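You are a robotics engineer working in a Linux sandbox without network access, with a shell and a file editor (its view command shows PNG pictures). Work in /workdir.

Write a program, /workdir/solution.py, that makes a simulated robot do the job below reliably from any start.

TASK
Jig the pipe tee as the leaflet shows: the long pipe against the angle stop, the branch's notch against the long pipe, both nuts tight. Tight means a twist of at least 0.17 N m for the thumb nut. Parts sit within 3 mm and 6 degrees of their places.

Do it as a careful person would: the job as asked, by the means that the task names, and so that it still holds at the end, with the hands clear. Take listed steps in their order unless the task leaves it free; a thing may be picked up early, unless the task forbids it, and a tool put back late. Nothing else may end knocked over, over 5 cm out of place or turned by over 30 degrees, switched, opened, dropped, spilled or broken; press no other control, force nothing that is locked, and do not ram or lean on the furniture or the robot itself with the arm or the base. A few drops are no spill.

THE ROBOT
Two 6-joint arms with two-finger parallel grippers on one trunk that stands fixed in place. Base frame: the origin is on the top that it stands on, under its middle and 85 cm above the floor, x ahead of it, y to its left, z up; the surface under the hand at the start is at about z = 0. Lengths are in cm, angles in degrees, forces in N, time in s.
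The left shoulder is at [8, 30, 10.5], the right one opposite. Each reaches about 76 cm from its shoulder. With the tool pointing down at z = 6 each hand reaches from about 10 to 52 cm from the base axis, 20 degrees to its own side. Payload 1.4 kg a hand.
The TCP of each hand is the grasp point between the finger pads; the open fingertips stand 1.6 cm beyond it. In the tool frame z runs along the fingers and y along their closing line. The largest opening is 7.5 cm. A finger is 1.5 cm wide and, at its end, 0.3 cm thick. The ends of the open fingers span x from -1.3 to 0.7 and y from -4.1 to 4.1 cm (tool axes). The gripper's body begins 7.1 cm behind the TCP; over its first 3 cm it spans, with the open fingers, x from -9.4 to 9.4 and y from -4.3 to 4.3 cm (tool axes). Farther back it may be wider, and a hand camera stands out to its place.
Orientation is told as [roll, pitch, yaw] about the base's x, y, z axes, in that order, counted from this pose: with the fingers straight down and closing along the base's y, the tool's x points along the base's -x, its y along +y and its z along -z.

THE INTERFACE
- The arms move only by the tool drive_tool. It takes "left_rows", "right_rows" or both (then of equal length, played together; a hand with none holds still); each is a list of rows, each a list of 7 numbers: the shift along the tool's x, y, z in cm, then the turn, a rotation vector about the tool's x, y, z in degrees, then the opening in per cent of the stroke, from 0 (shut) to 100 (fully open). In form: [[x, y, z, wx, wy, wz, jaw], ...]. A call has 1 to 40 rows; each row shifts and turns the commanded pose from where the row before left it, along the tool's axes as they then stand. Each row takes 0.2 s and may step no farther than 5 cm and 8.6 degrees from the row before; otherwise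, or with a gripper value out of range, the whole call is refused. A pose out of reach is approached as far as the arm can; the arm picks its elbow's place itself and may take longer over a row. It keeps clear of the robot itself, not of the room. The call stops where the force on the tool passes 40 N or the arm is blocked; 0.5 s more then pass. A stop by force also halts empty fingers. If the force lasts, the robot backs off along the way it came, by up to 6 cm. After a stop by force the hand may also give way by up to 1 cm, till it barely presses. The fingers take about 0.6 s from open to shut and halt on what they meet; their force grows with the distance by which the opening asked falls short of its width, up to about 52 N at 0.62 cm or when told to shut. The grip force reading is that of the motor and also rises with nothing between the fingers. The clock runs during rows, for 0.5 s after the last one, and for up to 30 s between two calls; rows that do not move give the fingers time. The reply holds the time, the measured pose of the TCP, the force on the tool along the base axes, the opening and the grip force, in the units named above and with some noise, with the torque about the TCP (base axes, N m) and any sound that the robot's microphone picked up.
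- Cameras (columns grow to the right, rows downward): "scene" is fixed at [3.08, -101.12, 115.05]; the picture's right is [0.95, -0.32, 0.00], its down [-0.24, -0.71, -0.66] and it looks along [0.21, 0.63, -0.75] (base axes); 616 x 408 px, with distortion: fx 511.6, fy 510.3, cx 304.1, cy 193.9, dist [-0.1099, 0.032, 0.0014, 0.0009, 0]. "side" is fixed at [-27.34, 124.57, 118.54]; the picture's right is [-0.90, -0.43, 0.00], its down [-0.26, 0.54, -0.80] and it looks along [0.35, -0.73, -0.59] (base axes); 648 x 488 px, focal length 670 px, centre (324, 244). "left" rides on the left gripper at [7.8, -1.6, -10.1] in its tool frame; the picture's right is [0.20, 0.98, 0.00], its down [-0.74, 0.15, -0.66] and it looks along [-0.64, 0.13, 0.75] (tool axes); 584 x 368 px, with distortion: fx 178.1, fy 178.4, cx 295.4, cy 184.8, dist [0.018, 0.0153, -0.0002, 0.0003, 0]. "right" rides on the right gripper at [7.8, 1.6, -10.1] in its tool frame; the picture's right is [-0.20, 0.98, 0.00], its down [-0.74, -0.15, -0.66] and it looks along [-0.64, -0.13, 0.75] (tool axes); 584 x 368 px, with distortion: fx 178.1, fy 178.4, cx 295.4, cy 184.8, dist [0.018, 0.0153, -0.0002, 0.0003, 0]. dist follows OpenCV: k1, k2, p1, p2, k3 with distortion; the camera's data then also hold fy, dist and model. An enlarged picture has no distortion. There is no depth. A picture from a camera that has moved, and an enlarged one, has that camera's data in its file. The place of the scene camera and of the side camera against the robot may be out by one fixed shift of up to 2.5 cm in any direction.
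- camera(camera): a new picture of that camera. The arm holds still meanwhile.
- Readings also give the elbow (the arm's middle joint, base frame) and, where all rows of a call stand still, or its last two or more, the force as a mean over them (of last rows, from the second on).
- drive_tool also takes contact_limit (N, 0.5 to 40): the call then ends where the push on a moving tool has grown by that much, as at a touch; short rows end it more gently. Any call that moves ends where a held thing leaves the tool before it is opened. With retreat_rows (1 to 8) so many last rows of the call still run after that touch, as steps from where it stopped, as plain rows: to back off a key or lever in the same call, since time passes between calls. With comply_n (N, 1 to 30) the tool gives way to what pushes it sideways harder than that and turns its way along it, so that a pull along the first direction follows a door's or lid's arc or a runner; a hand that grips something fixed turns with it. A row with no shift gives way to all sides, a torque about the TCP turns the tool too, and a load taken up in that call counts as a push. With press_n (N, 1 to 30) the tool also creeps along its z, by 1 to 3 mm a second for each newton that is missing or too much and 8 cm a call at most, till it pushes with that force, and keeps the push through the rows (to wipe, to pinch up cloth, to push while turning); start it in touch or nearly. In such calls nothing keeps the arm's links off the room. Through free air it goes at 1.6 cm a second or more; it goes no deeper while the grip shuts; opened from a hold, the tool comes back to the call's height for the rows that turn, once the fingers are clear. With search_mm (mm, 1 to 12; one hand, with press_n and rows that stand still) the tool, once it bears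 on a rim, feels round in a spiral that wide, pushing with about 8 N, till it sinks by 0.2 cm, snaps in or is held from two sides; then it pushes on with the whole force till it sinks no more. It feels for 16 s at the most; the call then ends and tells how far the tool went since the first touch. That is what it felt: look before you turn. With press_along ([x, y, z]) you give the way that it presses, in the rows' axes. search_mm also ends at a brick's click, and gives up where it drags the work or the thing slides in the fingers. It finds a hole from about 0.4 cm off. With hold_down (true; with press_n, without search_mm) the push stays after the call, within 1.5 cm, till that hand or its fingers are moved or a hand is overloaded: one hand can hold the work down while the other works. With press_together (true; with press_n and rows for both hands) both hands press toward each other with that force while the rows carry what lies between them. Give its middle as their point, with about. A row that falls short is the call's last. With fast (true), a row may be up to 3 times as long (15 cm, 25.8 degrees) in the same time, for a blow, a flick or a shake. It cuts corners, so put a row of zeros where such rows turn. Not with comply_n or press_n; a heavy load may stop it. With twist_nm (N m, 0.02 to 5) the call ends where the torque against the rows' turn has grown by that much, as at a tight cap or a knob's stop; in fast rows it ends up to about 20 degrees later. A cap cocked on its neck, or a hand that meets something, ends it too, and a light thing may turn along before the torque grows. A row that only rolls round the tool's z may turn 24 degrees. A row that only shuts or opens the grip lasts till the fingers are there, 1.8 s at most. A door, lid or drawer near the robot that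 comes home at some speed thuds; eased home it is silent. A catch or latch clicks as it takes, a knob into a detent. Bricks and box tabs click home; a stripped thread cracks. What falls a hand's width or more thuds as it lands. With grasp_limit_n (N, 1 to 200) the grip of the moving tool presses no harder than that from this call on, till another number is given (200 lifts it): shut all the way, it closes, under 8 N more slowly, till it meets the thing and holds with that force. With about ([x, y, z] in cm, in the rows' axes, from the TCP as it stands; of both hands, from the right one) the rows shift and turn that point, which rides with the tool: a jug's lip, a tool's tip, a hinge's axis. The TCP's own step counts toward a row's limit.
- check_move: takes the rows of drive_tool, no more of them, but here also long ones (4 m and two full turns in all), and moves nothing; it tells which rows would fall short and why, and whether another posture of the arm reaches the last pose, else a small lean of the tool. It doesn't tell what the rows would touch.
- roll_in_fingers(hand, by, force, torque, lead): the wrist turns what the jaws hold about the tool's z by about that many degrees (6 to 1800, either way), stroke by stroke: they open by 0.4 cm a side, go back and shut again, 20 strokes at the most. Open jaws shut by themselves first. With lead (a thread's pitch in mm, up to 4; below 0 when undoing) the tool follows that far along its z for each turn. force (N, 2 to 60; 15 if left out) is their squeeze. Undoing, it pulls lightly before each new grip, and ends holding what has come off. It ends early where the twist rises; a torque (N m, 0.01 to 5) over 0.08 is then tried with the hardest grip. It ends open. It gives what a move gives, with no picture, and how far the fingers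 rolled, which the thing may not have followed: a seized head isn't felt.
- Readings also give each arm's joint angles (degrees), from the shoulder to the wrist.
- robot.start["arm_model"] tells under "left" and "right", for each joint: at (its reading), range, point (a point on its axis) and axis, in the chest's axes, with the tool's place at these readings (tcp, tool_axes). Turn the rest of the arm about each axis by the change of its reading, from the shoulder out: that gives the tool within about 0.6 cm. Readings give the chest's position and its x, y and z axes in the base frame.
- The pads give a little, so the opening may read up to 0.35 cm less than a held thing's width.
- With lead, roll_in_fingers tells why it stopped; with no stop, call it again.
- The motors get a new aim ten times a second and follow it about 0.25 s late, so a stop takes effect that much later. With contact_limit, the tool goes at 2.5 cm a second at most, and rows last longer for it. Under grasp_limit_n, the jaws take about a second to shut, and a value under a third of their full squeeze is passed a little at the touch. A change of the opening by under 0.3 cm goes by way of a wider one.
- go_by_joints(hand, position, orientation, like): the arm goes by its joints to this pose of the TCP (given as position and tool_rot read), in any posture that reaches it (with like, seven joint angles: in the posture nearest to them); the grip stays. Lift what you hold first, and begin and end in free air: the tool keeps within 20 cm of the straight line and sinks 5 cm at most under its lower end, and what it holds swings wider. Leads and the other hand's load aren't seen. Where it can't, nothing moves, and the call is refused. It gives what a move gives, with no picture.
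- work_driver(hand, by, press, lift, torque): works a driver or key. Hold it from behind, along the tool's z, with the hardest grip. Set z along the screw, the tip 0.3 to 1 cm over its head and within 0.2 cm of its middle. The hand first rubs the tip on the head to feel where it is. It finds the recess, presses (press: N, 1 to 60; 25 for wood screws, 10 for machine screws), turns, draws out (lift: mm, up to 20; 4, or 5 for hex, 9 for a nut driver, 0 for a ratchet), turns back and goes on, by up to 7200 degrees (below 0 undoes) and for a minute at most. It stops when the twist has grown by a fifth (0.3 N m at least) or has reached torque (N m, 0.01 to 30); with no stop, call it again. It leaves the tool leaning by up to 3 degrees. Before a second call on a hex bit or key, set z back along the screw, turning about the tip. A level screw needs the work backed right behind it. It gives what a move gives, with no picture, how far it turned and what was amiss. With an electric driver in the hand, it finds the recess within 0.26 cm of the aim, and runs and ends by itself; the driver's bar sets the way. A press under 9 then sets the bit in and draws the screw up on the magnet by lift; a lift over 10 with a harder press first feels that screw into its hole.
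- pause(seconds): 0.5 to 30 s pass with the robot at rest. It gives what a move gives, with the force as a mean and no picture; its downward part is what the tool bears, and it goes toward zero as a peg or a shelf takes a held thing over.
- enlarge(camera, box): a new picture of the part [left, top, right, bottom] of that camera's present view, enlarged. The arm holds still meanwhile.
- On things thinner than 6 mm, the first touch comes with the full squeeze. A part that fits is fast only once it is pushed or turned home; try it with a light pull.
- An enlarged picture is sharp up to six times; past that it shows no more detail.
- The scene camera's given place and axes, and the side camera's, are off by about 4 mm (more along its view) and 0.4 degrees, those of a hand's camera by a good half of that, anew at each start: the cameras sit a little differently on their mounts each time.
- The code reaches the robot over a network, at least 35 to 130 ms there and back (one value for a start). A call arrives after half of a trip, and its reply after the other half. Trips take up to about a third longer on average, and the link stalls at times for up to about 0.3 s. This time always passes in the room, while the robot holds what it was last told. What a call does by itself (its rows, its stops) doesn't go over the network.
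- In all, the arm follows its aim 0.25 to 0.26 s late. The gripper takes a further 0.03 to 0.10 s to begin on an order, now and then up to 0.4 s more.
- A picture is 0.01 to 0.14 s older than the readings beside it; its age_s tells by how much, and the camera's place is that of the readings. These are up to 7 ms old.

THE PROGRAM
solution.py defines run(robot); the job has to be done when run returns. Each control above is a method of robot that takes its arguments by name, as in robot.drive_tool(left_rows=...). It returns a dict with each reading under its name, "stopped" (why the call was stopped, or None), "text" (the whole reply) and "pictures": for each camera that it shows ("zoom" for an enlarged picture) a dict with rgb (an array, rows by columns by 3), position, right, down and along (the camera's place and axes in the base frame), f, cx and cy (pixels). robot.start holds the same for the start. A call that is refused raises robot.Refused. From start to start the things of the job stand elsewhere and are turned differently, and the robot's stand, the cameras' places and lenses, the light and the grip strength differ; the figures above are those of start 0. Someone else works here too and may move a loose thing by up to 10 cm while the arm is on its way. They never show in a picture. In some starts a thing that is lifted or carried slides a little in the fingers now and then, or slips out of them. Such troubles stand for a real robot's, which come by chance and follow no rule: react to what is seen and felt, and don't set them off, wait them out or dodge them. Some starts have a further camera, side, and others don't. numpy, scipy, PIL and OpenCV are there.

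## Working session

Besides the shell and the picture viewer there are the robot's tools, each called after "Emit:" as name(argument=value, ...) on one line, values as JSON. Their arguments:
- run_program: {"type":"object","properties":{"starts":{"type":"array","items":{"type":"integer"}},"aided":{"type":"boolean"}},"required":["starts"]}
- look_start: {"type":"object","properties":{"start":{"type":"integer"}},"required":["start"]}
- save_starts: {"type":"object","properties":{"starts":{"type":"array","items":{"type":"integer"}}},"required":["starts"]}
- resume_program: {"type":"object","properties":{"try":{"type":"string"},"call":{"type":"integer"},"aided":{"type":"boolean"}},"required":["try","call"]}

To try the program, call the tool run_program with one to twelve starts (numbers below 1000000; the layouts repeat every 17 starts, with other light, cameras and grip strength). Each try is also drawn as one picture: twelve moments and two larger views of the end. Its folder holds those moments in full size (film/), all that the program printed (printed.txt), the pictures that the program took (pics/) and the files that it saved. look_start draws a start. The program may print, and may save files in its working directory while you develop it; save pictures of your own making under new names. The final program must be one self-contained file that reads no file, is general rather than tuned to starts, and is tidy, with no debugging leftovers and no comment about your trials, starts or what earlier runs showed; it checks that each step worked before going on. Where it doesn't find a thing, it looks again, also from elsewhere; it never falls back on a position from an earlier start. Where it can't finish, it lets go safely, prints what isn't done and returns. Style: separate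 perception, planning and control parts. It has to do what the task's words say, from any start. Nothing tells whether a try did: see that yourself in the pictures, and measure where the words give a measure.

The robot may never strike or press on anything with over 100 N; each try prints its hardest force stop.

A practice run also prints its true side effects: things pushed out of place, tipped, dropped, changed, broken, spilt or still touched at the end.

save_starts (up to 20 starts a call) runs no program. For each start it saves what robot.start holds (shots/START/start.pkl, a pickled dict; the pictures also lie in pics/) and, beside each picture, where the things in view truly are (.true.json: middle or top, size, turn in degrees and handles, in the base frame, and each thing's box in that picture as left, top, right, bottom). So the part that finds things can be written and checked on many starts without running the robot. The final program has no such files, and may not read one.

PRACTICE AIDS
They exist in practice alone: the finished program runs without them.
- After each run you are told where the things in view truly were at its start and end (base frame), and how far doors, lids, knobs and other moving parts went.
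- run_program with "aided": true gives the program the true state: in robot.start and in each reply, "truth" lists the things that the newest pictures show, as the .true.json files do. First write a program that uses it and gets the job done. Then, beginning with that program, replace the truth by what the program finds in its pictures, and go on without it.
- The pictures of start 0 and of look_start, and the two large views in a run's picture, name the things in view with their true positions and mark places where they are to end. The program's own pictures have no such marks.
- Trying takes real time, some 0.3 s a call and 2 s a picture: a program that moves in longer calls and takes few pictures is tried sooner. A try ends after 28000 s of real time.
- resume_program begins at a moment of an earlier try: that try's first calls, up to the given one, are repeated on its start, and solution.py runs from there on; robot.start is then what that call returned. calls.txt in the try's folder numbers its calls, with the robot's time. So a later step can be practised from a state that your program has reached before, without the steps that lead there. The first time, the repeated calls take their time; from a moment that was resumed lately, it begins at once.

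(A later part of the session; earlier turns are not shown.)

```bash
cd /workdir; cat src/a_geometry.py src/b_shapes.py src/c_parts.py
```

```text
"""Jig a pipe tee on a fixture plate with two arms.

The parts of this file: geometry, models, perception, planning, control, and the job itself.
Lengths are in cm and angles in radians unless a name or comment says degrees. A pose is a 4 x 4 matrix.
The world frame is the base frame, shifted so that the fixture plate stands where it was first seen.
"""
import copy
import functools
import itertools

import cv2
import numpy as np
from scipy import ndimage
from scipy.spatial import ConvexHull
from scipy.spatial.transform import Rotation

HANDS = ("left", "right")
X, Y, Z = np.eye(3)
DEG = np.pi / 180
TOOL_DOWN = np.diag([-1.0, 1.0, -1.0])


class Trouble(Exception):
    """Something did not go as planned; the step is to be tried afresh."""


class Lost(Trouble):
    """A part is not where it was believed to be."""

    def __init__(self, part):
        super().__init__(f"a {part.kind.name} is not where it was")
        self.part = part


# ============================================================================
# Geometry
# ============================================================================

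def norm(vectors):
    return np.linalg.norm(vectors, axis=-1)


def unit(vectors):
    return np.asarray(vectors, float) / np.maximum(norm(vectors), 1e-12)[..., None]


def ramp(values, low, high):
    return np.clip((values - low) / (high - low), 0, 1)


def rot(vector):
    """Rotation matrix of a rotation vector."""
    return cv2.Rodrigues(np.asarray(vector, float).reshape(3))[0]


def rotations(axis, angles):
    """Rotation matrices about one axis for an array of angles."""
    k = np.cross(np.eye(3), axis)
    angles = np.asarray(angles, float)[..., None, None]
    return np.eye(3) + np.sin(angles) * k + (1 - np.cos(angles)) * (k @ k)


def frame(rotation=np.eye(3), position=np.zeros(3)):
    pose = np.zeros(np.broadcast_shapes(np.shape(rotation)[:-2], np.shape(position)[:-1]) + (4, 4))
    pose[..., :3, :3], pose[..., :3, 3], pose[..., 3, 3] = rotation, position, 1
    return pose


def shift(x=0.0, y=0.0, z=0.0):
    return frame(position=(x, y, z))


def spin(axis, degrees):
    return frame(rotations(axis, np.asarray(degrees) * DEG))


def inverse(pose):
    back = np.swapaxes(pose[..., :3, :3], -1, -2)
    return frame(back, -(back @ pose[..., :3, 3:])[..., 0])


def apply(pose, points):
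    """Points (or one point) in the parent frame of a pose (or of each pose of an array)."""
    origin = pose[..., :3, 3] if np.ndim(points) == 1 else pose[..., None, :3, 3]
    return np.asarray(points, float) @ np.swapaxes(pose[..., :3, :3], -1, -2) + origin


def moved(pose, offset):
    """The pose, shifted along the axes of its parent frame."""
    return frame(pose[..., :3, :3], pose[..., :3, 3] + offset)


def levelled(pose, height):
    """The upright pose at a height with the same place and heading."""
    return moved(spin(Z, np.arctan2(pose[1, 0], pose[0, 0]) / DEG), np.r_[pose[:2, 3], height])


def nudge(pose, twist):
    """The pose, shifted by twist[:3] and turned about its own origin by twist[3:] (parent axes)."""
    return frame(rot(twist[3:]) @ pose[:3, :3], pose[:3, 3] + twist[:3])


def swung(pose, centre, turn):
    """The pose, turned by a rotation matrix (or by each of an array) about a point."""
    return frame(turn, centre - turn @ centre) @ pose


def difference(goal, pose):
    """The twist that nudges pose onto goal."""
    turn = goal[..., :3, :3] @ np.swapaxes(pose[..., :3, :3], -1, -2)
    vector = Rotation.from_matrix(turn.reshape(-1, 3, 3)).as_rotvec().reshape(turn.shape[:-1])
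    return np.concatenate([goal[..., :3, 3] - pose[..., :3, 3], vector], -1)


def gap(a, b):
    """Distance (cm) and angle (degrees) between two poses."""
    twist = difference(a, b)
    return norm(twist[..., :3]), norm(twist[..., 3:]) / DEG


def turn_between(a, b):
    """The smallest rotation that takes direction a to direction b."""
    a, b = unit(a), unit(b)
    axis = np.cross(a, b)
    if norm(axis) < 1e-9:
        axis = np.cross(a, X if abs(a[0]) < 0.9 else Y)
    return rot(unit(axis) * np.arccos(np.clip(a @ b, -1, 1)))


def angle_about(axis, a, b):
    """The turn about axis that takes a towards b."""
    return np.arctan2(np.cross(a, b) @ axis, np.sum(a * b, -1) - (a @ axis) * (b @ axis))


def reading_pose(reply, hand):
    turn = Rotation.from_euler("xyz", reply[hand + "_tool_rot"], degrees=True).as_matrix()
    return frame(turn @ TOOL_DOWN, reply[hand + "_position"])


class Kinematics:
    """One arm: a yaw joint, three parallel pitch joints and a two-joint wrist."""

    def __init__(self, model, chest):
        used = [i for i, (low, high) in enumerate(model["range"]) if high > low]
        self.zero = np.radians(model["at"])[used]
        self.limits = np.radians(model["range"])[used]
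        self.points = np.array(model["point"], float)[used] + chest
        self.axes = unit(np.array(model["axis"], float)[used])
        turn = Rotation.from_matrix(np.array(model["tool_axes"], float).T).as_matrix()
        self.tool = frame(turn, np.array(model["tcp"]) + chest)
        along = np.linalg.lstsq(np.c_[self.axes[4], -self.axes[5]], self.points[5] - self.points[4], rcond=None)[0]
        self.wrist = self.points[4] + along[0] * self.axes[4]
        self.base = self.points[0] * [1, 1, 0]

    def links(self, joints):
        """The displacement of each link from the model's reference posture."""
        pose, out = np.eye(4), []
        for point, axis, angle in zip(self.points, self.axes, np.moveaxis(joints - self.zero, -1, 0)):
            pose = pose @ swung(np.eye(4), point, rotations(axis, angle))
            out.append(pose)
        return out

    def forward(self, joints):
        return self.links(joints)[-1] @ self.tool

    def margin(self, joints):
        """Degrees left to the nearest joint limit."""
        return np.minimum(joints - self.limits[:, 0], self.limits[:, 1] - joints).min(-1) / DEG

    def eased(self, joints, margin):
        """The joint angles, kept so many degrees from their limits."""
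        return np.clip(joints, self.limits[:, 0] + margin * DEG, self.limits[:, 1] - margin * DEG)

    def solve(self, poses):
        """Joint angles for poses, regardless of the joints' limits, and whether the arm is long enough."""
        p, a = self.points, self.axes
        move = poses @ inverse(self.tool)
        wrist = apply(move, self.wrist)
        yaw = angle_about(a[0], self.wrist - p[0], wrist - p[0])
        back = rotations(a[0], -yaw)
        wrist = np.einsum("...ij,...j->...i", back, wrist - p[0]) + p[0]
        turn = back @ move[..., :3, :3]
        roll_axis = turn @ a[5]
        sine, cosine = a[1] @ np.cross(a[4], a[5]), a[1] @ a[5]
        side = np.sign(sine) * (np.arcsin(np.clip(roll_axis @ a[1], -1, 1)) - np.arctan2(cosine, abs(sine)))
        side_turn = rotations(a[4], side)
        pitch = angle_about(a[1], side_turn @ a[5], roll_axis)
        pitch_turn = rotations(a[1], pitch)
        rest = np.swapaxes(pitch_turn @ side_turn, -1, -2) @ turn
        roll = angle_about(a[5], a[4], rest @ a[4])
        reach = wrist - pitch_turn @ (self.wrist - p[3]) - p[1]
        upper, fore = p[2] - p[1], p[3] - p[2]
        bend_cosine = (norm(reach) ** 2 - upper @ upper - fore @ fore) / (2 * norm(upper) * norm(fore))
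        bend = angle_about(a[1], upper, fore)
        elbow = np.sign(bend) * np.arccos(np.clip(bend_cosine, -1, 1)) - bend
        shoulder = angle_about(a[1], upper + rotations(a[1], elbow) @ fore, reach)
        change = np.stack([yaw, shoulder, elbow, pitch - shoulder - elbow, side, roll], -1)
        middle = self.limits.mean(1)
        return (self.zero + change - middle + np.pi) % (2 * np.pi) - np.pi + middle, np.abs(bend_cosine) < 0.95

    def torques(self, joints, load):
        """Roughly the torque (N m) that the arm's own weight and a load (kg) put on each joint."""
        links, p = self.links(joints), self.points
        hand = links[5] @ self.tool
        masses = ((1, 1.2, apply(links[1], (p[1] + p[2]) / 2)), (2, 1.0, apply(links[2], (p[2] + p[3]) / 2)),
                  (3, 0.5, apply(links[3], self.wrist)), (5, 0.9, apply(hand, np.array([-3.5, 0, -9]))),
                  (5, load, hand[..., :3, 3]))
        out = []
        for i, link in enumerate(links):
            lever = sum(np.asarray(mass)[..., None] * (at - apply(link, p[i])) for k, mass, at in masses if k >= i)
            out.append(0.0981 * np.sum(np.cross(lever, -Z) * (link[..., :3, :3] @ self.axes[i]), -1))
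        return np.stack(out, -1)


# ============================================================================
# Models of the parts and of the gripper
# ============================================================================

class Solid:
    """A convex body, kept as its corners and its face planes."""

    def __init__(self, corners, planes=None):
        self.corners = np.asarray(corners, float)
        if planes is None:
            planes = np.unique(ConvexHull(self.corners).equations.round(5), axis=0)
        self.planes = planes
        self.low, self.high = self.corners.min(0), self.corners.max(0)

    def at(self, pose):
        normals = self.planes[:, :3] @ pose[:3, :3].T
        return Solid(apply(pose, self.corners), np.c_[normals, self.planes[:, 3] - normals @ pose[:3, 3]])

    def distance(self, points):
        """A lower bound on each point's distance; negative inside."""
        return (points @ self.planes[:, :3].T + self.planes[:, 3]).max(-1)

    def blocks(self, eye, points, margin=-0.03):
        """Whether the body, grown by margin, cuts the line from the eye to each point."""
        start = self.planes[:, :3] @ eye + self.planes[:, 3] - margin
        slope = (points - eye) @ self.planes[:, :3].T
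        crossing = -start / np.where(np.abs(slope) < 1e-9, 1e-9, slope)
        enter = np.where(slope <= -1e-9, crossing, 0).max(1)
        leave = np.where(slope > -1e-9, crossing, 1).min(1)
        return np.maximum(enter, 0) < np.minimum(leave, 1)


def box(xs, ys, zs):
    return Solid(lattice(xs, ys, zs))


def ring(radius, z, x=0.0, y=0.0, count=20):
    angles = (np.arange(count) + 0.5) * 2 * np.pi / count
    return np.c_[x + radius * np.cos(angles), y + radius * np.sin(angles), np.full(count, float(z))]


def drum(radius, z0, z1, x=0.0, y=0.0):
    return Solid(np.r_[ring(radius, z0, x, y), ring(radius, z1, x, y)])


def lattice(xs, ys, zs):
    return np.array(list(itertools.product(xs, ys, zs)), float)


def nearby(solids, point, reach):
    return [solid for solid in solids if solid.distance(point) < reach]


def overlap(points, solids, margin):
    """For each row of points, whether a good share of them lies in the solids grown by a margin."""
    if not solids:
        return np.zeros(points.shape[:-2], bool)
    return (np.min([solid.distance(points) for solid in solids], 0) < margin).mean(-1) > 0.15


class Shape:
    """What a thing looks like: convex solids, sharp edges, and round rods whose outline depends on the view."""

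    def __init__(self, spacing=0.2):
        self.spacing = spacing
        self.chamfer = 0.0
        self.solids, self.painted, self.rods = [], [], []
        self.points, self.tangents, self.outward = np.zeros((3, 0, 3))

    def add_solid(self, solid, painted=True):
        self.solids.append(solid)
        if painted:
            self.painted.append(solid)

    def add_samples(self, points, tangents, outward=0.0):
        self.points = np.r_[self.points, points]
        self.tangents = np.r_[self.tangents, unit(np.broadcast_to(tangents, points.shape))]
        self.outward = np.r_[self.outward, np.broadcast_to(outward, points.shape)]

    def add_edge(self, a, b, outward=0.0, spacing=None):
        a, b = np.array(a, float), np.array(b, float)
        count = max(1, round(norm(b - a) / (spacing or self.spacing)))
        self.add_samples(a + np.outer((np.arange(count) + 0.5) / count, b - a), b - a, outward)

    def add_circle(self, radius, z, x=0.0, y=0.0, dark_inside=False):
        points = ring(radius, z, x, y, max(16, round(2 * np.pi * radius / self.spacing)))
        radial = unit(points - [x, y, z])
        self.add_samples(points, np.cross(Z, radial), -radial if dark_inside else 0.0)

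    def add_prism(self, outline, pieces, half, axis):
        """An outline of (u, z) corners, drawn out to both sides along axis; pieces lists its convex parts."""
        across = Y if axis[0] else X
        corners = np.array([u * across + z * Z for u, z in outline])
        for a, b in zip(corners, np.roll(corners, -1, 0)):
            self.add_edge(a - half * axis, a + half * axis)
            for side in (-half, half):
                self.add_edge(a + side * axis, b + side * axis)
        for piece in pieces:
            ends = np.array([u * across + z * Z for u, z in piece])
            self.add_solid(Solid(np.r_[ends - half * axis, ends + half * axis]))

    def add_rod(self, radius, z0, z1, x=0.0, y=0.0, painted=True):
        self.add_solid(drum(radius, z0, z1, x, y), painted)
        self.rods.append((np.array([x, y, z0]), np.array([x, y, z1]), radius))

    def corners(self):
        return np.concatenate([solid.corners for solid in self.solids])

    def skin(self):
        """Points on the surface, for keeping the thing clear of others."""
        rings = [ring(radius, z, *a[:2], count=10) for a, b, radius in self.rods for z in np.arange(a[2], b[2], 0.7)]
        return np.concatenate([self.corners, self.points[::3], *rings])

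    def core(self):
        """Points inside the painted solids."""
        points = np.random.default_rng(0).uniform(self.corners.min(0), self.corners.max(0), (1500, 3))
        return points[np.min([solid.distance(points) for solid in self.painted], 0) < -0.1][:150]

    def probes(self):
        """A point deep inside the paint, and points inside and just outside it with weights for and against."""
        painted = np.concatenate([solid.corners for solid in self.painted])
        points = np.random.default_rng(0).uniform(painted.min(0) - 1.2, painted.max(0) + 1.2, (4000, 3))
        distance = np.min([solid.distance(points) for solid in self.painted], 0)
        inside, outside = points[distance < -0.1][:90], points[(distance > 0.5) & (distance < 1.2)][:90]
        anchor = points[np.argmin(distance + 0.1 * norm(points - inside.mean(0)))]
        return anchor, np.r_[inside, outside], np.r_[np.full(len(inside), 1 / len(inside)),
                                                     np.full(len(outside), -1 / len(outside))]

    def samples(self, eye):
        """Edge points, tangents and outward directions, with the rods' outlines as seen from the eye."""
        points, tangents = [self.points], [self.tangents]
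        if self.chamfer:
            # Seen from low down, the near rim of a chamfered hole hides the chamfer's lower edge.
            sight = eye - self.points
< truncated lines 353-380 >
...f the long pipe
CLAMP_HEIGHT = PIPE_HEIGHT + PIPE_RADIUS + 1.05  # of the clamp's top above the plate


def plate_shape():
    """The fixture plate, from the middle of its top; the studs stand towards +x and -y."""
    shape = Shape(0.3)
    shape.chamfer = 0.08
    for x, y in HOLES:
        shape.add_circle(0.81, -shape.chamfer, x, y, dark_inside=True)
    for side in (-1, 1):
        shape.add_edge([side * 10, -15, 0], [side * 10, 15, 0], side * X, 0.5)
        shape.add_edge([-10, side * 15, 0], [10, side * 15, 0], side * Y, 0.5)
    for x, y in STUDS:
        shape.add_solid(drum(0.45, 0, STUD_HEIGHT, x, y), painted=False)
    return shape


def plate_marks_shape():
    """What tells one end of the plate from the other: the studs, and the holes opposite them."""
    shape = Shape(0.3)
    for x, y in STUDS:
        shape.add_rod(0.4, 0, STUD_HEIGHT, x, y, painted=False)
        shape.add_circle(0.81, 0, -x, -y, dark_inside=True)
    return shape


def board_shape():
    """A wooden board, from the middle of its top."""
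    shape = Shape(0.6)
    outline = [(-10, 0), (10, 0), (10, -1.5), (-10, -1.5)]
    shape.add_prism(outline, [outline], 13, Y)
    top = shape.points[:, 2] > -0.01
    shape.points, shape.tangents, shape.outward = shape.points[top], shape.tangents[top], shape.outward[top]
    return shape


def vee_shape():
    """A vee block, from the middle of its underside, long along x."""
    shape = Shape()
    shape.add_prism([(-3.7, 0), (3.7, 0), (3.7, 3), (1.8, 3), (0, 1.2), (-1.8, 3), (-3.7, 3)],
                    [[(0, 0), (side * 3.7, 0), (side * 3.7, 3), (side * 1.8, 3), (0, 1.2)] for side in (-1, 1)], 1.4, Y)
    for x in (-2.5, 2.5):
        shape.add_solid(drum(0.78, -PEG_LENGTH, 0, x), painted=False)
    return shape


def stop_shape():
    """The angle stop, from the underside between its holes, long along x, its wall towards -y."""
    shape = Shape()
    foot = [(1.66, 0), (1.66, 1.18), (-2.45, 1.18), (-2.45, 0)]
    wall = [(-1.71, 0), (-1.71, 4.6), (-2.45, 4.6), (-2.45, 0)]
    shape.add_prism(foot[:2] + [(-1.71, 1.18)] + wall[1:], [foot, wall], 3.64, X)
    for x in (-2.5, 2.5):
        shape.add_circle(0.8, 1.18, x)
    return shape


def pin_shape():
    """A locking pin, from its tip."""
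    shape = Shape(0.12)
    shape.add_rod(0.97, 2.95, 5.45)
    shape.add_solid(Solid(np.r_[ring(0.97, 5.45), ring(0.8, 5.6)]))
    shape.add_rod(1.1, SHANK_LENGTH, 2.95, painted=False)
    shape.add_rod(0.795, 0.0, SHANK_LENGTH, painted=False)
    for radius, z in ((0.8, 5.6), (0.97, 2.95), (1.1, 2.95), (1.1, SHANK_LENGTH), (0.795, 0.1)):
        shape.add_circle(radius, z)
    return shape


def nut_shape():
    """A thumb nut, from the underside of its collar."""
    shape = Shape(0.12)
    shape.add_rod(1.25, 0.48, 1.52)
    shape.add_solid(Solid(np.r_[ring(1.25, 1.52), ring(1.15, 1.6)]))
    shape.add_rod(0.78, 0.0, 0.48)
    for radius, z in ((1.15, 1.6), (0.45, 1.6), (1.24, 0.48), (0.78, 0.0), (0.45, 0.0)):
        shape.add_circle(radius, z)
    return shape


def clamp_shape():
    """The bridge clamp, from the middle of its top, long along x, with two teeth below."""
    shape = Shape()
    bar = [(-3.7, 0), (3.7, 0), (3.7, -1), (-3.7, -1)]
    shape.add_prism(bar, [bar], 1.1, Y)
    for side in (-1, 1):
        tooth = [(side * 0.73, -1), (side * 1.92, -2.12), (side * 1.97, -1)]
        shape.add_prism(tooth, [tooth], 1.1, Y)
        shape.add_circle(0.47, 0, side * 2.5)
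    return shape


def pipe_shape(length, notched):
    """A pipe, from its middle, along z. A notch is at +z, with its two tongues towards +x and -x."""
    shape = Shape(0.3)
    end = length / 2
    shape.add_rod(PIPE_RADIUS, -end, end - notched * (PIPE_RADIUS - TONGUE_GAP))
    shape.add_circle(PIPE_RADIUS, -end)
    if notched:
        rim = ring(PIPE_RADIUS, end, count=48)
        rim[:, 2] -= np.sqrt(PIPE_RADIUS ** 2 - (rim[:, 0] * BORE_RADIUS / PIPE_RADIUS) ** 2) - TONGUE_GAP
        shape.add_samples(rim, np.roll(rim, -1, 0) - np.roll(rim, 1, 0))
        shape.add_solid(Solid(np.r_[rim[::2], ring(PIPE_RADIUS, end - PIPE_RADIUS, count=24)]))
    else:
        shape.add_circle(PIPE_RADIUS, end)
    return shape


class Gripper:
    """The hand in the tool's frame: solids that hide things, and points that have to stay clear of things."""

    END = 1.6
    STROKE = 7.5
    # Cuts through a finger: z, x from, x to, thickness.
    CUTS = np.array([(END, -0.5, 0.5, 0.3), (-0.6, -2.0, 0.75, 0.65), (-4.2, -5.2, 1.3, 2.3), (-6.0, -9.4, 1.5, 2.7)])
    BODY = (box((-9.4, 2.0), (-4.4, 4.4), (-8.5, -6.0)), drum(3.3, -24.0, -8.5, -4.4))

    def __init__(self):
        rows = []  # x, y, z, the finger's side, and the clearance that the point needs
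        for z in (1.6, 1.2, 0.7, 0.1, -0.6, -1.3, -2.0, -2.8, -3.6, -4.4, -5.2, -6.0):
            x0, x1, thickness = (np.interp(-z, -self.CUTS[:, 0], self.CUTS[:, i]) for i in (1, 2, 3))
            for x in np.linspace(x0, x1, int(np.clip((x1 - x0) / 0.6, 2, 7)) + 1):
                for y, side in itertools.product((0, thickness) if x in (x0, x1) else (thickness,), (-1, 1)):
                    rows.append((x, side * y, z, side, 0.4 * ramp(-z, 2.0, 6.0)))
        palm = lattice(np.linspace(-9.4, 2, 8), np.linspace(-4.4, 4.4, 7), [-6.8])
        camera = lattice((6.0, 7.7, 9.4), (-3, -1, 1, 3), (-8.7, -11.7))
        wrist = np.concatenate([ring(4.0, z, -4.4, count=8) for z in (-10, -14, -19, -24)])
        rows += [(*point, 0, 1.0) for point in np.r_[palm, camera, wrist]]
        self.shut, self.sides, self.allowance = (np.array(rows)[:, columns] for columns in (slice(3), 3, 4))

    def points(self, opening):
        return self.shut + np.multiply.outer(np.multiply.outer(opening, self.sides / 2), Y)

    def solids(self, opening):
        solids = list(self.BODY)
        for side in (-1, 1):
            cuts = [lattice((x0, x1), side * (opening / 2 + np.array([0, thickness])), [z])
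                    for z, x0, x1, thickness in self.CUTS]
            solids += [Solid(np.r_[a, b]) for a, b in zip(cuts, cuts[1:])]
        return solids


GRIPPER = Gripper()
PLATE, PLATE_MARKS, BOARD = plate_shape(), plate_marks_shape(), board_shape()


class Kind:
    """A type of part: how it looks, which turns leave it the same, how it can rest and how it can be held.

    A grip is (point between the pads, closing line, width, how far the fingertips reach past the point, cost).
    """

    def __init__(self, name, shape, colour, mass, symmetries, ups, grips):
        self.name, self.shape, self.colour, self.mass = name, shape, colour, mass
        self.symmetries, self.grips = np.array(symmetries), grips
        self.middle = (shape.corners.min(0) + shape.corners.max(0)) / 2
        self.rests = [frame(turn_between(up, Z), -(shape.corners @ unit(up)).min() * Z) for up in ups]

    def __repr__(self):
        return self.name

    def grasps(self):
        """Tool poses in the part's frame, each with its width and its cost."""
        found = []
        for (point, closing, width, depth, cost), side in itertools.product(self.grips, (-1, 1)):
            first = unit(np.cross(closing, Y if abs(closing[1]) < 1e-3 else X if abs(closing[2]) > 0.5 else Z))
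            for along in rotations(closing, np.arange(0, 360, 7.5) * DEG) @ first:
                axes = np.c_[np.cross(side * closing, along), side * closing, along]
                tool = frame(axes, point + (depth - Gripper.END) * along)
                points = apply(tool, GRIPPER.points(width + 0.1))
                room = np.min([solid.distance(points) for solid in self.shape.solids], 0)
                if np.all(room > np.where(GRIPPER.sides, 0.0, 0.7)):
                    found.append((tool, width, cost))
        return tuple(np.array(column) for column in zip(*found))

    def attitudes(self):
        """The turns in which it may lie, finely enough for a search."""
        step = 15 / 2 ** int(np.log2(max(norm(self.shape.corners - self.middle).max() / 2.8, 1)))
        found = np.zeros((0, 4, 4))
        for rest, yaw in itertools.product(self.rests, np.arange(0, 360, step)):
            turn = spin(Z, yaw) @ frame(rest[:3, :3])
            if not np.any(np.abs(found[:, None] - turn @ self.symmetries).max((2, 3)) < 0.01):
                found = np.r_[found, [turn]]
        return found

    def unlike(self, poses, other):
        """How far, at the most, its corners lie apart between each of the poses and the other."""
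        corners = self.region(np.eye(4), 0.0)
        twins = apply(other @ self.symmetries, corners)
        return norm(apply(poses, corners)[..., None, :, :] - twins).max(-1).min(-1)

    def laid_flat(self, pose):
        """The pose, turned into the nearest way of resting on something level if that is close."""
        ups = np.concatenate([rest[2, :3] @ self.symmetries[:, :3, :3] for rest in self.rests]) @ pose[:3, :3].T
        up = ups[np.argmax(ups[:, 2])]
        if abs(up @ pose[:3, 2]) < 0.01 and self.colour == "steel":
            up = unit(Z - pose[:3, 2] * pose[2, 2])
        return swung(pose, apply(pose, self.middle), turn_between(up, Z)) if up[2] > np.cos(5 * DEG) else pose

    def region(self, pose, margin):
        """The corners of a box around a part."""
        return apply(pose, lattice(*zip(self.shape.corners.min(0) - margin, self.shape.corners.max(0) + margin)))

    def stiffness(self, pose):
        """An information matrix that keeps a round part from turning about its own axis in a fit."""
        return prior_information((99, 99, 99, 999, 999, 0.01 if len(self.symmetries) > 2 else 999), pose)

    def nearest(self, pose, other):
        """Of the poses that look the same as pose, the one nearest to the other."""
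        twins = pose @ self.symmetries
        return twins[np.argmin(gap(twins, other)[1])]


HALF_TURNS, ALL_TURNS = spin(Z, [0, 180]), spin(Z, np.arange(0, 360, 15))
STOP = Kind("angle stop", stop_shape(), "orange", 0.15, [np.eye(4)], [Z, Y, X, -X, (0, -0.68, -0.73)],
            [((x, -2.1, 3.2), Y, 0.8, 0.9, 0.3 * abs(x)) for x in (-2.2, 0, 2.2)]
            + [((x, 0.6, 0.6), Z, 1.2, 0.7, 0.3 * abs(x)) for x in (-2.2, 0, 2.2)])
PIN = Kind("locking pin", pin_shape(), "red", 0.05, ALL_TURNS, [Z, X, -Z],
           [((0, 0, 4.3), Y, 1.92, 0.9, 0.0), ((0, 0, 4.4), Y, 1.92, 0.5, 0.6)])
VEE = Kind("vee block", vee_shape(), "blue", 0.18, HALF_TURNS, [Z, Y, X, -Z],
           [((0, 0, 0.9), Y, 2.8, 0.35, 0.0), ((2.6, 0, 1.7), Y, 2.8, 0.8, 0.3), ((2.8, 0, 2.3), Y, 2.8, 0.5, 1.0),
            ((2.5, 0, 0.9), Z, 4.2, 0.6, 0.0)])
LONG_PIPE = Kind("long pipe", pipe_shape(LONG_LENGTH, False), "steel", 0.5,
                 np.r_[ALL_TURNS, spin(X, 180) @ ALL_TURNS], [X],
                 [((0, 0, z), Y, 2 * PIPE_RADIUS, 0.8, 0.6 * z) for z in (0, 1.5)])
BRANCH = Kind("branch pipe", pipe_shape(BRANCH_LENGTH, True), "steel", 0.23, HALF_TURNS,
              [X, (1, 1, 0), Y, (-1, 1, 0), Z],
              [((0, 0, z), turn[:3, 1], 2 * PIPE_RADIUS, 0.8, 0.3 * abs(z + 0.3))
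               for z in (-3.8, -0.3, 2.0) for turn in ALL_TURNS[:12]])
CLAMP = Kind("bridge clamp", clamp_shape(), "yellow", 0.06, HALF_TURNS, [Z, (0.42, 0, 0.91), -Z, Y, X],
             [((0, 0, -0.5), Y, 2.2, 0.25, 0.5), ((1.5, 0, -0.6), Y, 2.2, 0.5, 0.0), ((1.6, 0, -0.5), Y, 2.2, 0.2, 1.0),
              ((0, 0, -0.3), Y, 2.2, 0.12, 2.0), ((0, 0, -0.5), Z, 1.0, 0.5, 0.0), ((3.0, 0, -0.5), Z, 1.0, 0.5, 0.5)])
NUT = Kind("thumb nut", nut_shape(), "brass", 0.04, ALL_TURNS, [Z, -Z, X], [((0, 0, 1.05), Y, 2.48, 0.55, 0.0)])
KINDS = (STOP, VEE, PIN, CLAMP, NUT, LONG_PIPE, BRANCH)  # the plainest to see first


class Step:
    """One line of the leaflet: a kind of part, its seat in the plate's frame, the height above the seat at which it
    meets its holes or guides, and the way (if any) that it is then slid against its neighbour."""

    def __init__(self, name, kind, seat, entry, slide=np.zeros(3)):
        self.name, self.kind, self.seat, self.entry, self.slide = name, kind, seat, entry, slide


STEPS = (
    Step("the angle stop", STOP, shift(5, 12.5), 0.0),
    Step("the first locking pin", PIN, shift(7.5, 12.5, 1.2 - SHANK_LENGTH), SHANK_LENGTH),
    Step("the second locking pin", PIN, shift(2.5, 12.5, 1.2 - SHANK_LENGTH), SHANK_LENGTH),
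    Step("the vee block at the stop", VEE, shift(5, 7.5), PEG_LENGTH),
    Step("the vee block behind the studs", VEE, shift(5, -12.5), PEG_LENGTH),
    Step("the branch's vee block", VEE, shift(-2.5, 0) @ spin(Z, 90), PEG_LENGTH),
    Step("the long pipe", LONG_PIPE, shift(5, 10 - LONG_LENGTH / 2, PIPE_HEIGHT) @ spin(X, -90), 5.2, 0.7 * Y),
    Step("the branch", BRANCH, shift(5 - TONGUE_GAP - BRANCH_LENGTH / 2, 0, PIPE_HEIGHT) @ spin(Y, 90), 0.5, 1.1 * X),
    Step("the bridge clamp", CLAMP, shift(5, -7.5, CLAMP_HEIGHT), STUD_HEIGHT + 2.12 - CLAMP_HEIGHT),
    *(Step(f"the {name} thumb nut", NUT, shift(*stud, CLAMP_HEIGHT), STUD_HEIGHT - CLAMP_HEIGHT)
      for name, stud in zip(("first", "second"), STUDS)),
)


class Part:
    def __init__(self, kind, pose):
        self.kind, self.pose = kind, pose
        self.step = None  # the step that it has been seated for

    @property
    def middle(self):
        return apply(self.pose, self.kind.middle)

    def solids(self):
        return [solid.at(self.pose) for solid in self.kind.shape.solids]


class Scene:
    """What is known to stand on the table."""

    def __init__(self, plate):
        self.plate = plate
        self.boards, self.parts = [], []

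    def slabs(self):
        """The plate and the boards as solids."""
        return ([box((-10, 10), (-15, 15), (-PLATE_HEIGHT, 0)).at(self.plate)]
                + [box((-10, 10), (-13, 13), (-board[2, 3], 0)).at(board) for board in self.boards])

    def uprights(self, without=None):
        """The studs and the parts as solids."""
        return ([stud.at(self.plate) for stud in PLATE.solids]
                + [solid for part in self.parts if part is not without for solid in part.solids()])

    def settled(self, part):
        """A part's pose without the small errors that would have it float or sink, if it lies flat on something."""
        pose = part.kind.laid_flat(part.pose)
        feet = [min(apply(pose, solid.corners)[:, 2].min() for solid in solids)
                for solids in (part.kind.shape.solids, part.kind.shape.painted)]
        error = min((foot - level for foot in feet for level in self.levels(part.middle, 3.0)), key=abs)
        return moved(pose, -error * Z) if abs(error) < 0.5 else pose

    def levels(self, point, reach):
        """The heights of the surfaces within reach of a point."""
        away = [(slab.distance(np.r_[point[:2], slab.high[2] - reach]), slab.high[2]) for slab in self.slabs()]
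        table = [] if any(distance < -0.99 * reach for distance, _ in away) else [0.0]
        return table + [top for distance, top in away if distance < reach]
```

```bash
cd /workdir; sed -n 135,156p src/b_shapes.py; sed -n 1,15p src/c_parts.py; cat src/d_vision.py src/e_calibration.py
```

```text
    def samples(self, eye):
        """Edge points, tangents and outward directions, with the rods' outlines as seen from the eye."""
        points, tangents = [self.points], [self.tangents]
        if self.chamfer:
            # Seen from low down, the near rim of a chamfered hole hides the chamfer's lower edge.
            sight = eye - self.points
            hidden = (self.points[:, 2] < 0) & (-np.sum(sight * self.outward, 1) > sight[:, 2])
            points = [self.points + hidden[:, None] * self.chamfer * (Z - self.outward)]
        for a, b, radius in self.rods:
            axis = unit(b - a)
            toward = (eye - a) - ((eye - a) @ axis) * axis
            ratio = radius / max(norm(toward), 1e-6)
            count = max(1, round(norm(b - a) / self.spacing))
            line = a + np.outer((np.arange(count) + 0.5) / count, b - a)
            for side in (-1, 1) if ratio < 1 else ():
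                offset = ratio * unit(toward) + side * np.sqrt(1 - ratio ** 2) * np.cross(axis, unit(toward))
                points.append(line + radius * offset)
                tangents.append(np.tile(axis, (count, 1)))
        points = np.concatenate(points)
        outward = np.zeros_like(points)
        outward[:len(self.outward)] = self.outward
        return points, np.concatenate(tangents), outward


PITCH = 5.0           # of the plate's holes
PLATE_HEIGHT = 3.0    # of its top above the table
STUD_HEIGHT = 7.5     # above the plate
STUDS = ((2.5, -7.5), (7.5, -7.5))
HOLES = [at for at in itertools.product(PITCH * (np.arange(4) - 1.5), PITCH * (np.arange(6) - 2.5)) if at not in STUDS]
PEG_LENGTH, SHANK_LENGTH = 1.2, 2.6
PIPE_RADIUS, BORE_RADIUS = 1.685, 1.4
PIPE_HEIGHT = 1.2 + PIPE_RADIUS * np.sqrt(2)  # of a pipe's axis above the foot of its vee block
LONG_LENGTH, BRANCH_LENGTH = 24.5, 11.8
TONGUE_GAP = np.sqrt(PIPE_RADIUS ** 2 - BORE_RADIUS ** 2)  # from the tips of the notch to the axis of the long pipe
CLAMP_HEIGHT = PIPE_HEIGHT + PIPE_RADIUS + 1.05  # of the clamp's top above the plate




# ============================================================================
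# Perception
# ============================================================================

COLOURS = {  # hue (degrees) and its tolerance, least saturation, least brightness
    "blue": (216, 24, 0.42, 0.10),
    "orange": (18, 12, 0.55, 0.16),
    "red": (358, 14, 0.48, 0.16),
    "yellow": (52, 15, 0.28, 0.22),
    "brass": (42, 17, 0.36, 0.10),
    "wood": (35, 18, 0.20, 0.20),
}


def colour_map(rgb, name):
    """How much each pixel looks like the named colour, from 0 to 1; for "bright", the brightness's logarithm."""
    hue, saturation, value = cv2.split(cv2.cvtColor(rgb, cv2.COLOR_RGB2HSV))
    if name == "bright":
        return np.log(value + 0.06)
    if name == "steel":
        return (1 - colour_map(rgb, "wood")) * ramp(value, 0.08, 0.2)
    middle, tolerance, least_saturation, least_value = COLOURS[name]
    off = np.abs((hue - middle + 180) % 360 - 180)
    share = (ramp(off, tolerance + 3, tolerance - 3) * ramp(value, least_value * 0.6, least_value * 1.4)
             * ramp(saturation, least_saturation - 0.08, least_saturation + 0.08))
    if name == "orange":  # brightly lit, it turns paler and yellower
        share = np.maximum(share, ramp(value, 0.85, 0.95) * ramp(off, 18, 14) * ramp(saturation, 0.42, 0.5))
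    if name == "yellow":
        share *= np.maximum(ramp(saturation, 0.46, 0.6), ramp(hue, 43, 48))
    if name == "brass":  # it is like wood, but stronger or yellower
        wood = (off < 15) & (saturation > 0.25) & (saturation < 0.48) & (value > 0.3) & (value < 0.95)
        if wood.mean() > 0.05:
            share *= np.maximum(ramp(saturation - np.median(saturation[wood]), 0.05, 0.11),
                                ramp(hue - np.median(hue[wood]), 3, 6))
    if name in ("yellow", "brass"):  # overexposed, these turn pale and greenish, and at last white
        pale = ramp(hue, 43, 48) * ramp(hue, 85, 75) * ramp(saturation, 0.02, 0.10)
        share = np.maximum(share, ramp(value, 0.88, 0.96) * np.maximum(pale, 0.45 * ramp(saturation, 0.08, 0.03)))
    return share.astype(np.float32)


def told_pose(picture):
    axes = np.c_[picture["right"], picture["down"], picture["along"]]
    return frame(Rotation.from_matrix(axes).as_matrix(), picture["position"])


def camera_matrix(picture):
    return np.array([[picture["f"], 0, picture["cx"] - 0.5],
                     [0, picture.get("fy", picture["f"]), picture["cy"] - 0.5], [0, 0, 1]])


class View:
    """A picture without distortion, with its camera's pose and the solids that ride along with the camera."""

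    def __init__(self, picture, pose=None, riders=()):
        matrix = camera_matrix(picture)
        self.focal, self.centre = np.diag(matrix)[:2], matrix[:2, 2]
        self.pose = told_pose(picture) if pose is None else pose
        self.riders = [solid.at(inverse(self.pose)) for solid in riders]
        rgb = np.ascontiguousarray(picture["rgb"], np.uint8)
        self.size = np.array(rgb.shape[1::-1])
        self.valid = np.pad(np.ones(self.size[::-1] - 6, np.float32), 3)
        if np.any(picture.get("dist", 0)):
            maps = cv2.initUndistortRectifyMap(matrix, np.array(picture["dist"], float), None, matrix,
                                               rgb.shape[1::-1], cv2.CV_32FC1)
            rgb = cv2.remap(rgb, *maps, cv2.INTER_CUBIC, borderMode=cv2.BORDER_REPLICATE)
            self.valid *= cv2.remap(self.valid, *maps, cv2.INTER_NEAREST)
        self.rgb = cv2.GaussianBlur(rgb.astype(np.float32) / 255, (0, 0), 0.7)
        self.maps = {}

    @property
    def eye(self):
        return self.pose[:3, 3]

    def placed(self, pose):
        """The same picture, taken to be from another pose."""
        other = copy.copy(self)
        other.pose = pose
        return other

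    def project(self, points):
        local = apply(inverse(self.pose), points)
        depth = local[..., 2]
        return local[..., :2] / np.maximum(depth, 0.05)[..., None] * self.focal + self.centre, depth

    def local_rays(self, pixels):
        flat = (np.asarray(pixels, float) - self.centre) / self.focal
        return np.concatenate([flat, np.ones_like(flat[..., :1])], -1)

    def on_level(self, pixels, z):
        rays = self.local_rays(pixels) @ self.pose[:3, :3].T
        return self.eye + rays * ((z - self.eye[2]) / np.minimum(rays[..., 2:], -1e-3))

    @staticmethod
    def read(image, pixels):
        flat = np.clip(pixels, -1, 5000).astype(np.float32).reshape(-1, pixels.shape[-2], 2)
        values = cv2.remap(image, flat[..., 0], flat[..., 1], cv2.INTER_LINEAR, borderMode=cv2.BORDER_REPLICATE)
        return values.reshape(pixels.shape[:-1] + image.shape[2:])

    def in_sight(self, points, hiders=()):
        pixels, depth = self.project(points)
        seen = (depth > 2) & (self.read(self.valid, pixels) > 0.99)
        local = apply(inverse(self.pose), points)
        for solids, eye, ends in ((self.riders, np.zeros(3), local), (hiders, self.eye, points)):
            for solid in solids:
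                seen[seen] = ~solid.blocks(eye, ends[seen], 0.08)
        return seen

    def colour(self, name):
        if name not in self.maps:
            self.maps[name] = colour_map(self.rgb, name)
        return self.maps[name]

    def free(self):
        """Where the picture shows the room rather than the hand."""
        if "free" not in self.maps:
            small = self.size // 4
            pixels = (lattice(range(small[0]), range(small[1]), [0])[:, :2] + 0.5) * self.size / small - 0.5
            ends, hidden = 40 * self.local_rays(pixels), np.zeros(len(pixels), bool)
            for solid in self.riders:
                hidden |= solid.blocks(np.zeros(3), ends, 0.2)
            shown = (~hidden).reshape(small).T.astype(np.float32)
            self.maps["free"] = self.valid * (cv2.resize(shown, self.rgb.shape[1::-1]) > 0.9)
        return self.maps["free"]

    def sample(self, colour, points):
        """The colour's map at an array of world points, and whether the picture shows each."""
        pixels, depth = self.project(points)
        return self.read(self.colour(colour), pixels), self.read(self.free(), pixels) * (depth > 2)


class Fit:
    """The outcome of an edge fit: the pose, its information matrix, the share of the edges in sight that were found,
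    and the number of edge points in sight."""

    def __init__(self, pose, information=np.zeros((6, 6)), support=0.0, count=0):
        self.pose, self.information, self.support, self.count = pose, information, support, count


def edge_evidence(view, shape, pose, colour, reach, pivot, hiders):
    """For each visible edge point: how a twist about the pivot moves it across the edge (pixels),
    where there are edges in the picture within reach (cm), and how likely each is."""
    eye = apply(inverse(pose), view.eye)
    points, tangents, outward = shape.samples(eye)
    keep = view.in_sight(apply(pose, points), hiders)
    for solid in shape.solids:
        keep[keep] = ~solid.blocks(eye, points[keep])
    keep &= norm(np.cross(tangents, unit(points - eye))) > 0.15
    points, tangents, outward = points[keep], tangents[keep], outward[keep]
    if len(points) < 4:
        return None
    across = unit(np.cross(tangents, points - eye))
    outside = np.sign(np.sum(outward * across, 1))
    if shape.painted:
        covered = [np.any([solid.blocks(eye, eye + 3 * (points + side * 0.09 * across - eye), 0.0)
                           for solid in shape.painted], 0) for side in (-1, 1)]
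        outside = covered[0].astype(float) - covered[1]

    world = apply(pose, points)
    pixels, depth = view.project(world)
    along = unit(view.project(apply(pose, points + 0.01 * tangents))[0] - pixels)
    normal = np.c_[-along[:, 1], along[:, 0]]
    normal *= np.sign(np.sum((view.project(apply(pose, points + 0.01 * across))[0] - pixels) * normal, 1))[:, None]
    scale = view.focal[0] / depth
    pull = np.c_[normal * view.focal, -np.sum(normal * (pixels - view.centre), 1)] / depth[:, None]
    pull = pull @ view.pose[:3, :3].T
    jacobian = np.c_[pull, np.cross(world - pivot, pull)]

    half = int(np.clip(np.ceil(reach * np.percentile(scale, 80)), 3, 45)) + 2
    steps = np.arange(-half, half + 1)
    spread = np.clip(0.05 * scale, 0.7, 2.0)[:, None] * along
    lines = pixels[:, None] + steps[:, None] * normal[:, None]
    lines = np.stack([lines - spread[:, None], lines, lines + spread[:, None]])
    profile = view.read(view.rgb, lines).mean(0)
    change = np.gradient(profile, axis=1)
    slope = norm(change)
    if colour == "bright":
        slope *= change.sum(2) * outside[:, None] <= 0
    contrast = slope / (norm(profile) * 0.025 + 0.012)
    likely = contrast ** 2 / (contrast ** 2 + 1.5)
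    tint = np.pad(view.read(view.colour(colour), lines).mean(0), ((0, 0), (2, 2)), "edge")
    drop = (tint[:, :-4] - tint[:, 4:]) * outside[:, None]
    plain = 0.75 if colour == "steel" else 0.12  # steel mirrors what is around it, so its colour tells little
    likely *= np.where(outside[:, None] != 0, plain + (1 - plain) * ramp(drop, 0.0, 0.5), 0.6)
    before, here, after = slope[:, :-2], slope[:, 1:-1], slope[:, 2:]
    peak = (here > before) & (here >= after) & np.all((lines[1] > 0) & (lines[1] < view.size - 1), -1)[:, 1:-1]
    offsets = steps[1:-1] + 0.5 * (before - after) / np.minimum(before - 2 * here + after, -1e-9) * peak
    likely = likely[:, 1:-1] * peak * (np.abs(steps[1:-1]) <= np.maximum(reach * scale, 3)[:, None] + 1)
    best = np.argsort(-likely, 1)[:, :5]
    expected = np.where(outside != 0, 1.0, 0.6)
    return jacobian, np.take_along_axis(offsets, best, 1), np.take_along_axis(likely, best, 1), scale, expected


def prior_information(sigmas, axes=np.eye(4)):
    """Information matrix of a twist, from standard deviations in cm and degrees along a pose's axes."""
    axes = np.kron(np.eye(2), axes[:3, :3])
    return axes @ np.diag((np.array(sigmas, float) * [1, 1, 1, DEG, DEG, DEG]) ** -2.0) @ axes.T


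def fit_shape(views, shape, pose, colour, prior, reaches=(0.8, 0.3, 0.12), pivot=None, hiders=(), mean=None):
    """Fit a shape's pose to the edges in the views. The prior holds for a twist about the pivot from the mean pose."""
    mean = pose if mean is None else mean
    to_pivot = inverse(mean) @ frame(position=mean[:3, 3] if pivot is None else pivot)
    result = Fit(pose)
    for reach in reaches:
        handle = pose @ to_pivot
        found = [edge_evidence(view, shape, pose, colour, reach, handle[:3, 3], hiders) for view in views]
        found = [item for item in found if item]
        if not found:
            return Fit(pose)
        jacobian, offsets, likely, scale, expected = (np.concatenate(column) for column in zip(*found))
        strayed = difference(handle, mean @ to_pivot)
        noise = np.hypot(0.6, 0.02 * scale)
        twist = np.zeros(6)
        for width in np.geomspace(reach * 0.6, reach * 0.2, 8):
            sigma = np.maximum(width * scale, noise * 1.2)
            miss = offsets - (jacobian @ twist)[:, None]
            share = likely * np.exp(-0.5 * (miss / sigma[:, None]) ** 2)
            share /= share.sum(1, keepdims=True) + 0.15
            weight = share.sum(1) / np.maximum(sigma * 0.6, noise) ** 2 / 4
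            aim = np.sum(share * offsets, 1) / np.maximum(share.sum(1), 1e-9)
            information = jacobian.T @ (jacobian * weight[:, None])
            twist = np.linalg.solve(information + prior, jacobian.T @ (weight * aim) - prior @ strayed)
        pose = nudge(handle, twist) @ inverse(to_pivot)
        miss = (offsets - (jacobian @ twist)[:, None]) / (noise * 1.6)[:, None]
        support = np.max(likely * np.exp(-0.5 * miss ** 2), 1).sum() / expected.sum()
        result = Fit(pose, information, support, len(scale))
    return result


class Calibration:
    """Where an arm's tool and camera truly are for given readings, as learnt from its pictures of the plate.

    The unknowns: each joint's offset and its give under load, the camera's seat on the hand, and the arm's stand.
    """

    SIGMAS = np.r_[[3 * DEG] * 6, np.array([0.01, 0.3, 0.3, 0.6, 0.6, 0.01]) * DEG,
                   [0.2] * 3, [0.25 * DEG] * 3, 3.0, 3.0, 1.0, [0.3 * DEG] * 3]
    UNEXPLAINED = np.linalg.inv(prior_information((0.04, 0.04, 0.04, 0.12, 0.12, 0.12)))

    def __init__(self, kinematics):
        self.kinematics = kinematics
        self.values = np.zeros(len(self.SIGMAS))
        self.sightings = []
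        self.local = np.eye(4)  # what the latest picture adds for poses near it

    def stand(self, values):
        base = frame(position=self.kinematics.base)
        return nudge(base, values[18:]) @ inverse(base)

    @property
    def base(self):
        return apply(self.stand(self.values), self.kinematics.base)

    @property
    def camera_seat(self):
        return nudge(np.eye(4), self.values[12:18])

    def bend(self, joints, load):
        return self.values[:6] + self.values[6:12] * self.kinematics.torques(joints, load)

    def tool(self, joints, load):
        return self.local @ self.stand(self.values) @ self.kinematics.forward(joints + self.bend(joints, load))

    def joints(self, tools, load):
        """The joint readings that put the tool at these poses, and the degrees that each leaves to a limit."""
        true, reached = self.kinematics.solve(inverse(self.local @ self.stand(self.values)) @ tools)
        joints = true - self.bend(true - self.values[:6], load)
        return joints, np.where(reached, self.kinematics.margin(joints), -90.0)

    def learn(self, joints, load, seen, information):
        """Take in a sighting: the pose that the plate's picture gives for the tool with the camera's seat."""
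        spread = np.linalg.inv(information + prior_information((3, 3, 3, 10, 10, 10)))
        weight = np.linalg.cholesky(np.linalg.inv(spread + self.UNEXPLAINED)).T
        self.sightings.append((joints, self.kinematics.torques(joints, load), seen, weight))
        readings, torques, poses, weights = (np.array(column) for column in zip(*self.sightings))

        def misses(scaled):
            values = scaled * self.SIGMAS
            tools = self.stand(values) @ self.kinematics.forward(readings + values[:6] + values[6:12] * torques)
            return (weights @ difference(poses, tools @ nudge(np.eye(4), values[12:18]))[..., None])[..., 0]

        scaled = self.values / self.SIGMAS
        for turn in range(3):
            miss = misses(scaled)
            trust = (1 + (turn > 0) * np.sum(miss ** 2, 1, keepdims=True) / 40) ** -0.5
            slopes = np.array([((misses(scaled + 1e-4 * e) - miss) * trust).ravel() / 1e-4 for e in np.eye(len(scaled))])
            scaled -= np.linalg.solve(slopes @ slopes.T + np.eye(len(scaled)), slopes @ (miss * trust).ravel() + scaled)
        self.values, self.local = scaled * self.SIGMAS, np.eye(4)
        model = self.tool(joints, load) @ self.camera_seat
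        rest = self.UNEXPLAINED @ np.linalg.solve(self.UNEXPLAINED + spread, difference(seen, model))
        self.local = nudge(model, rest) @ inverse(model)
```

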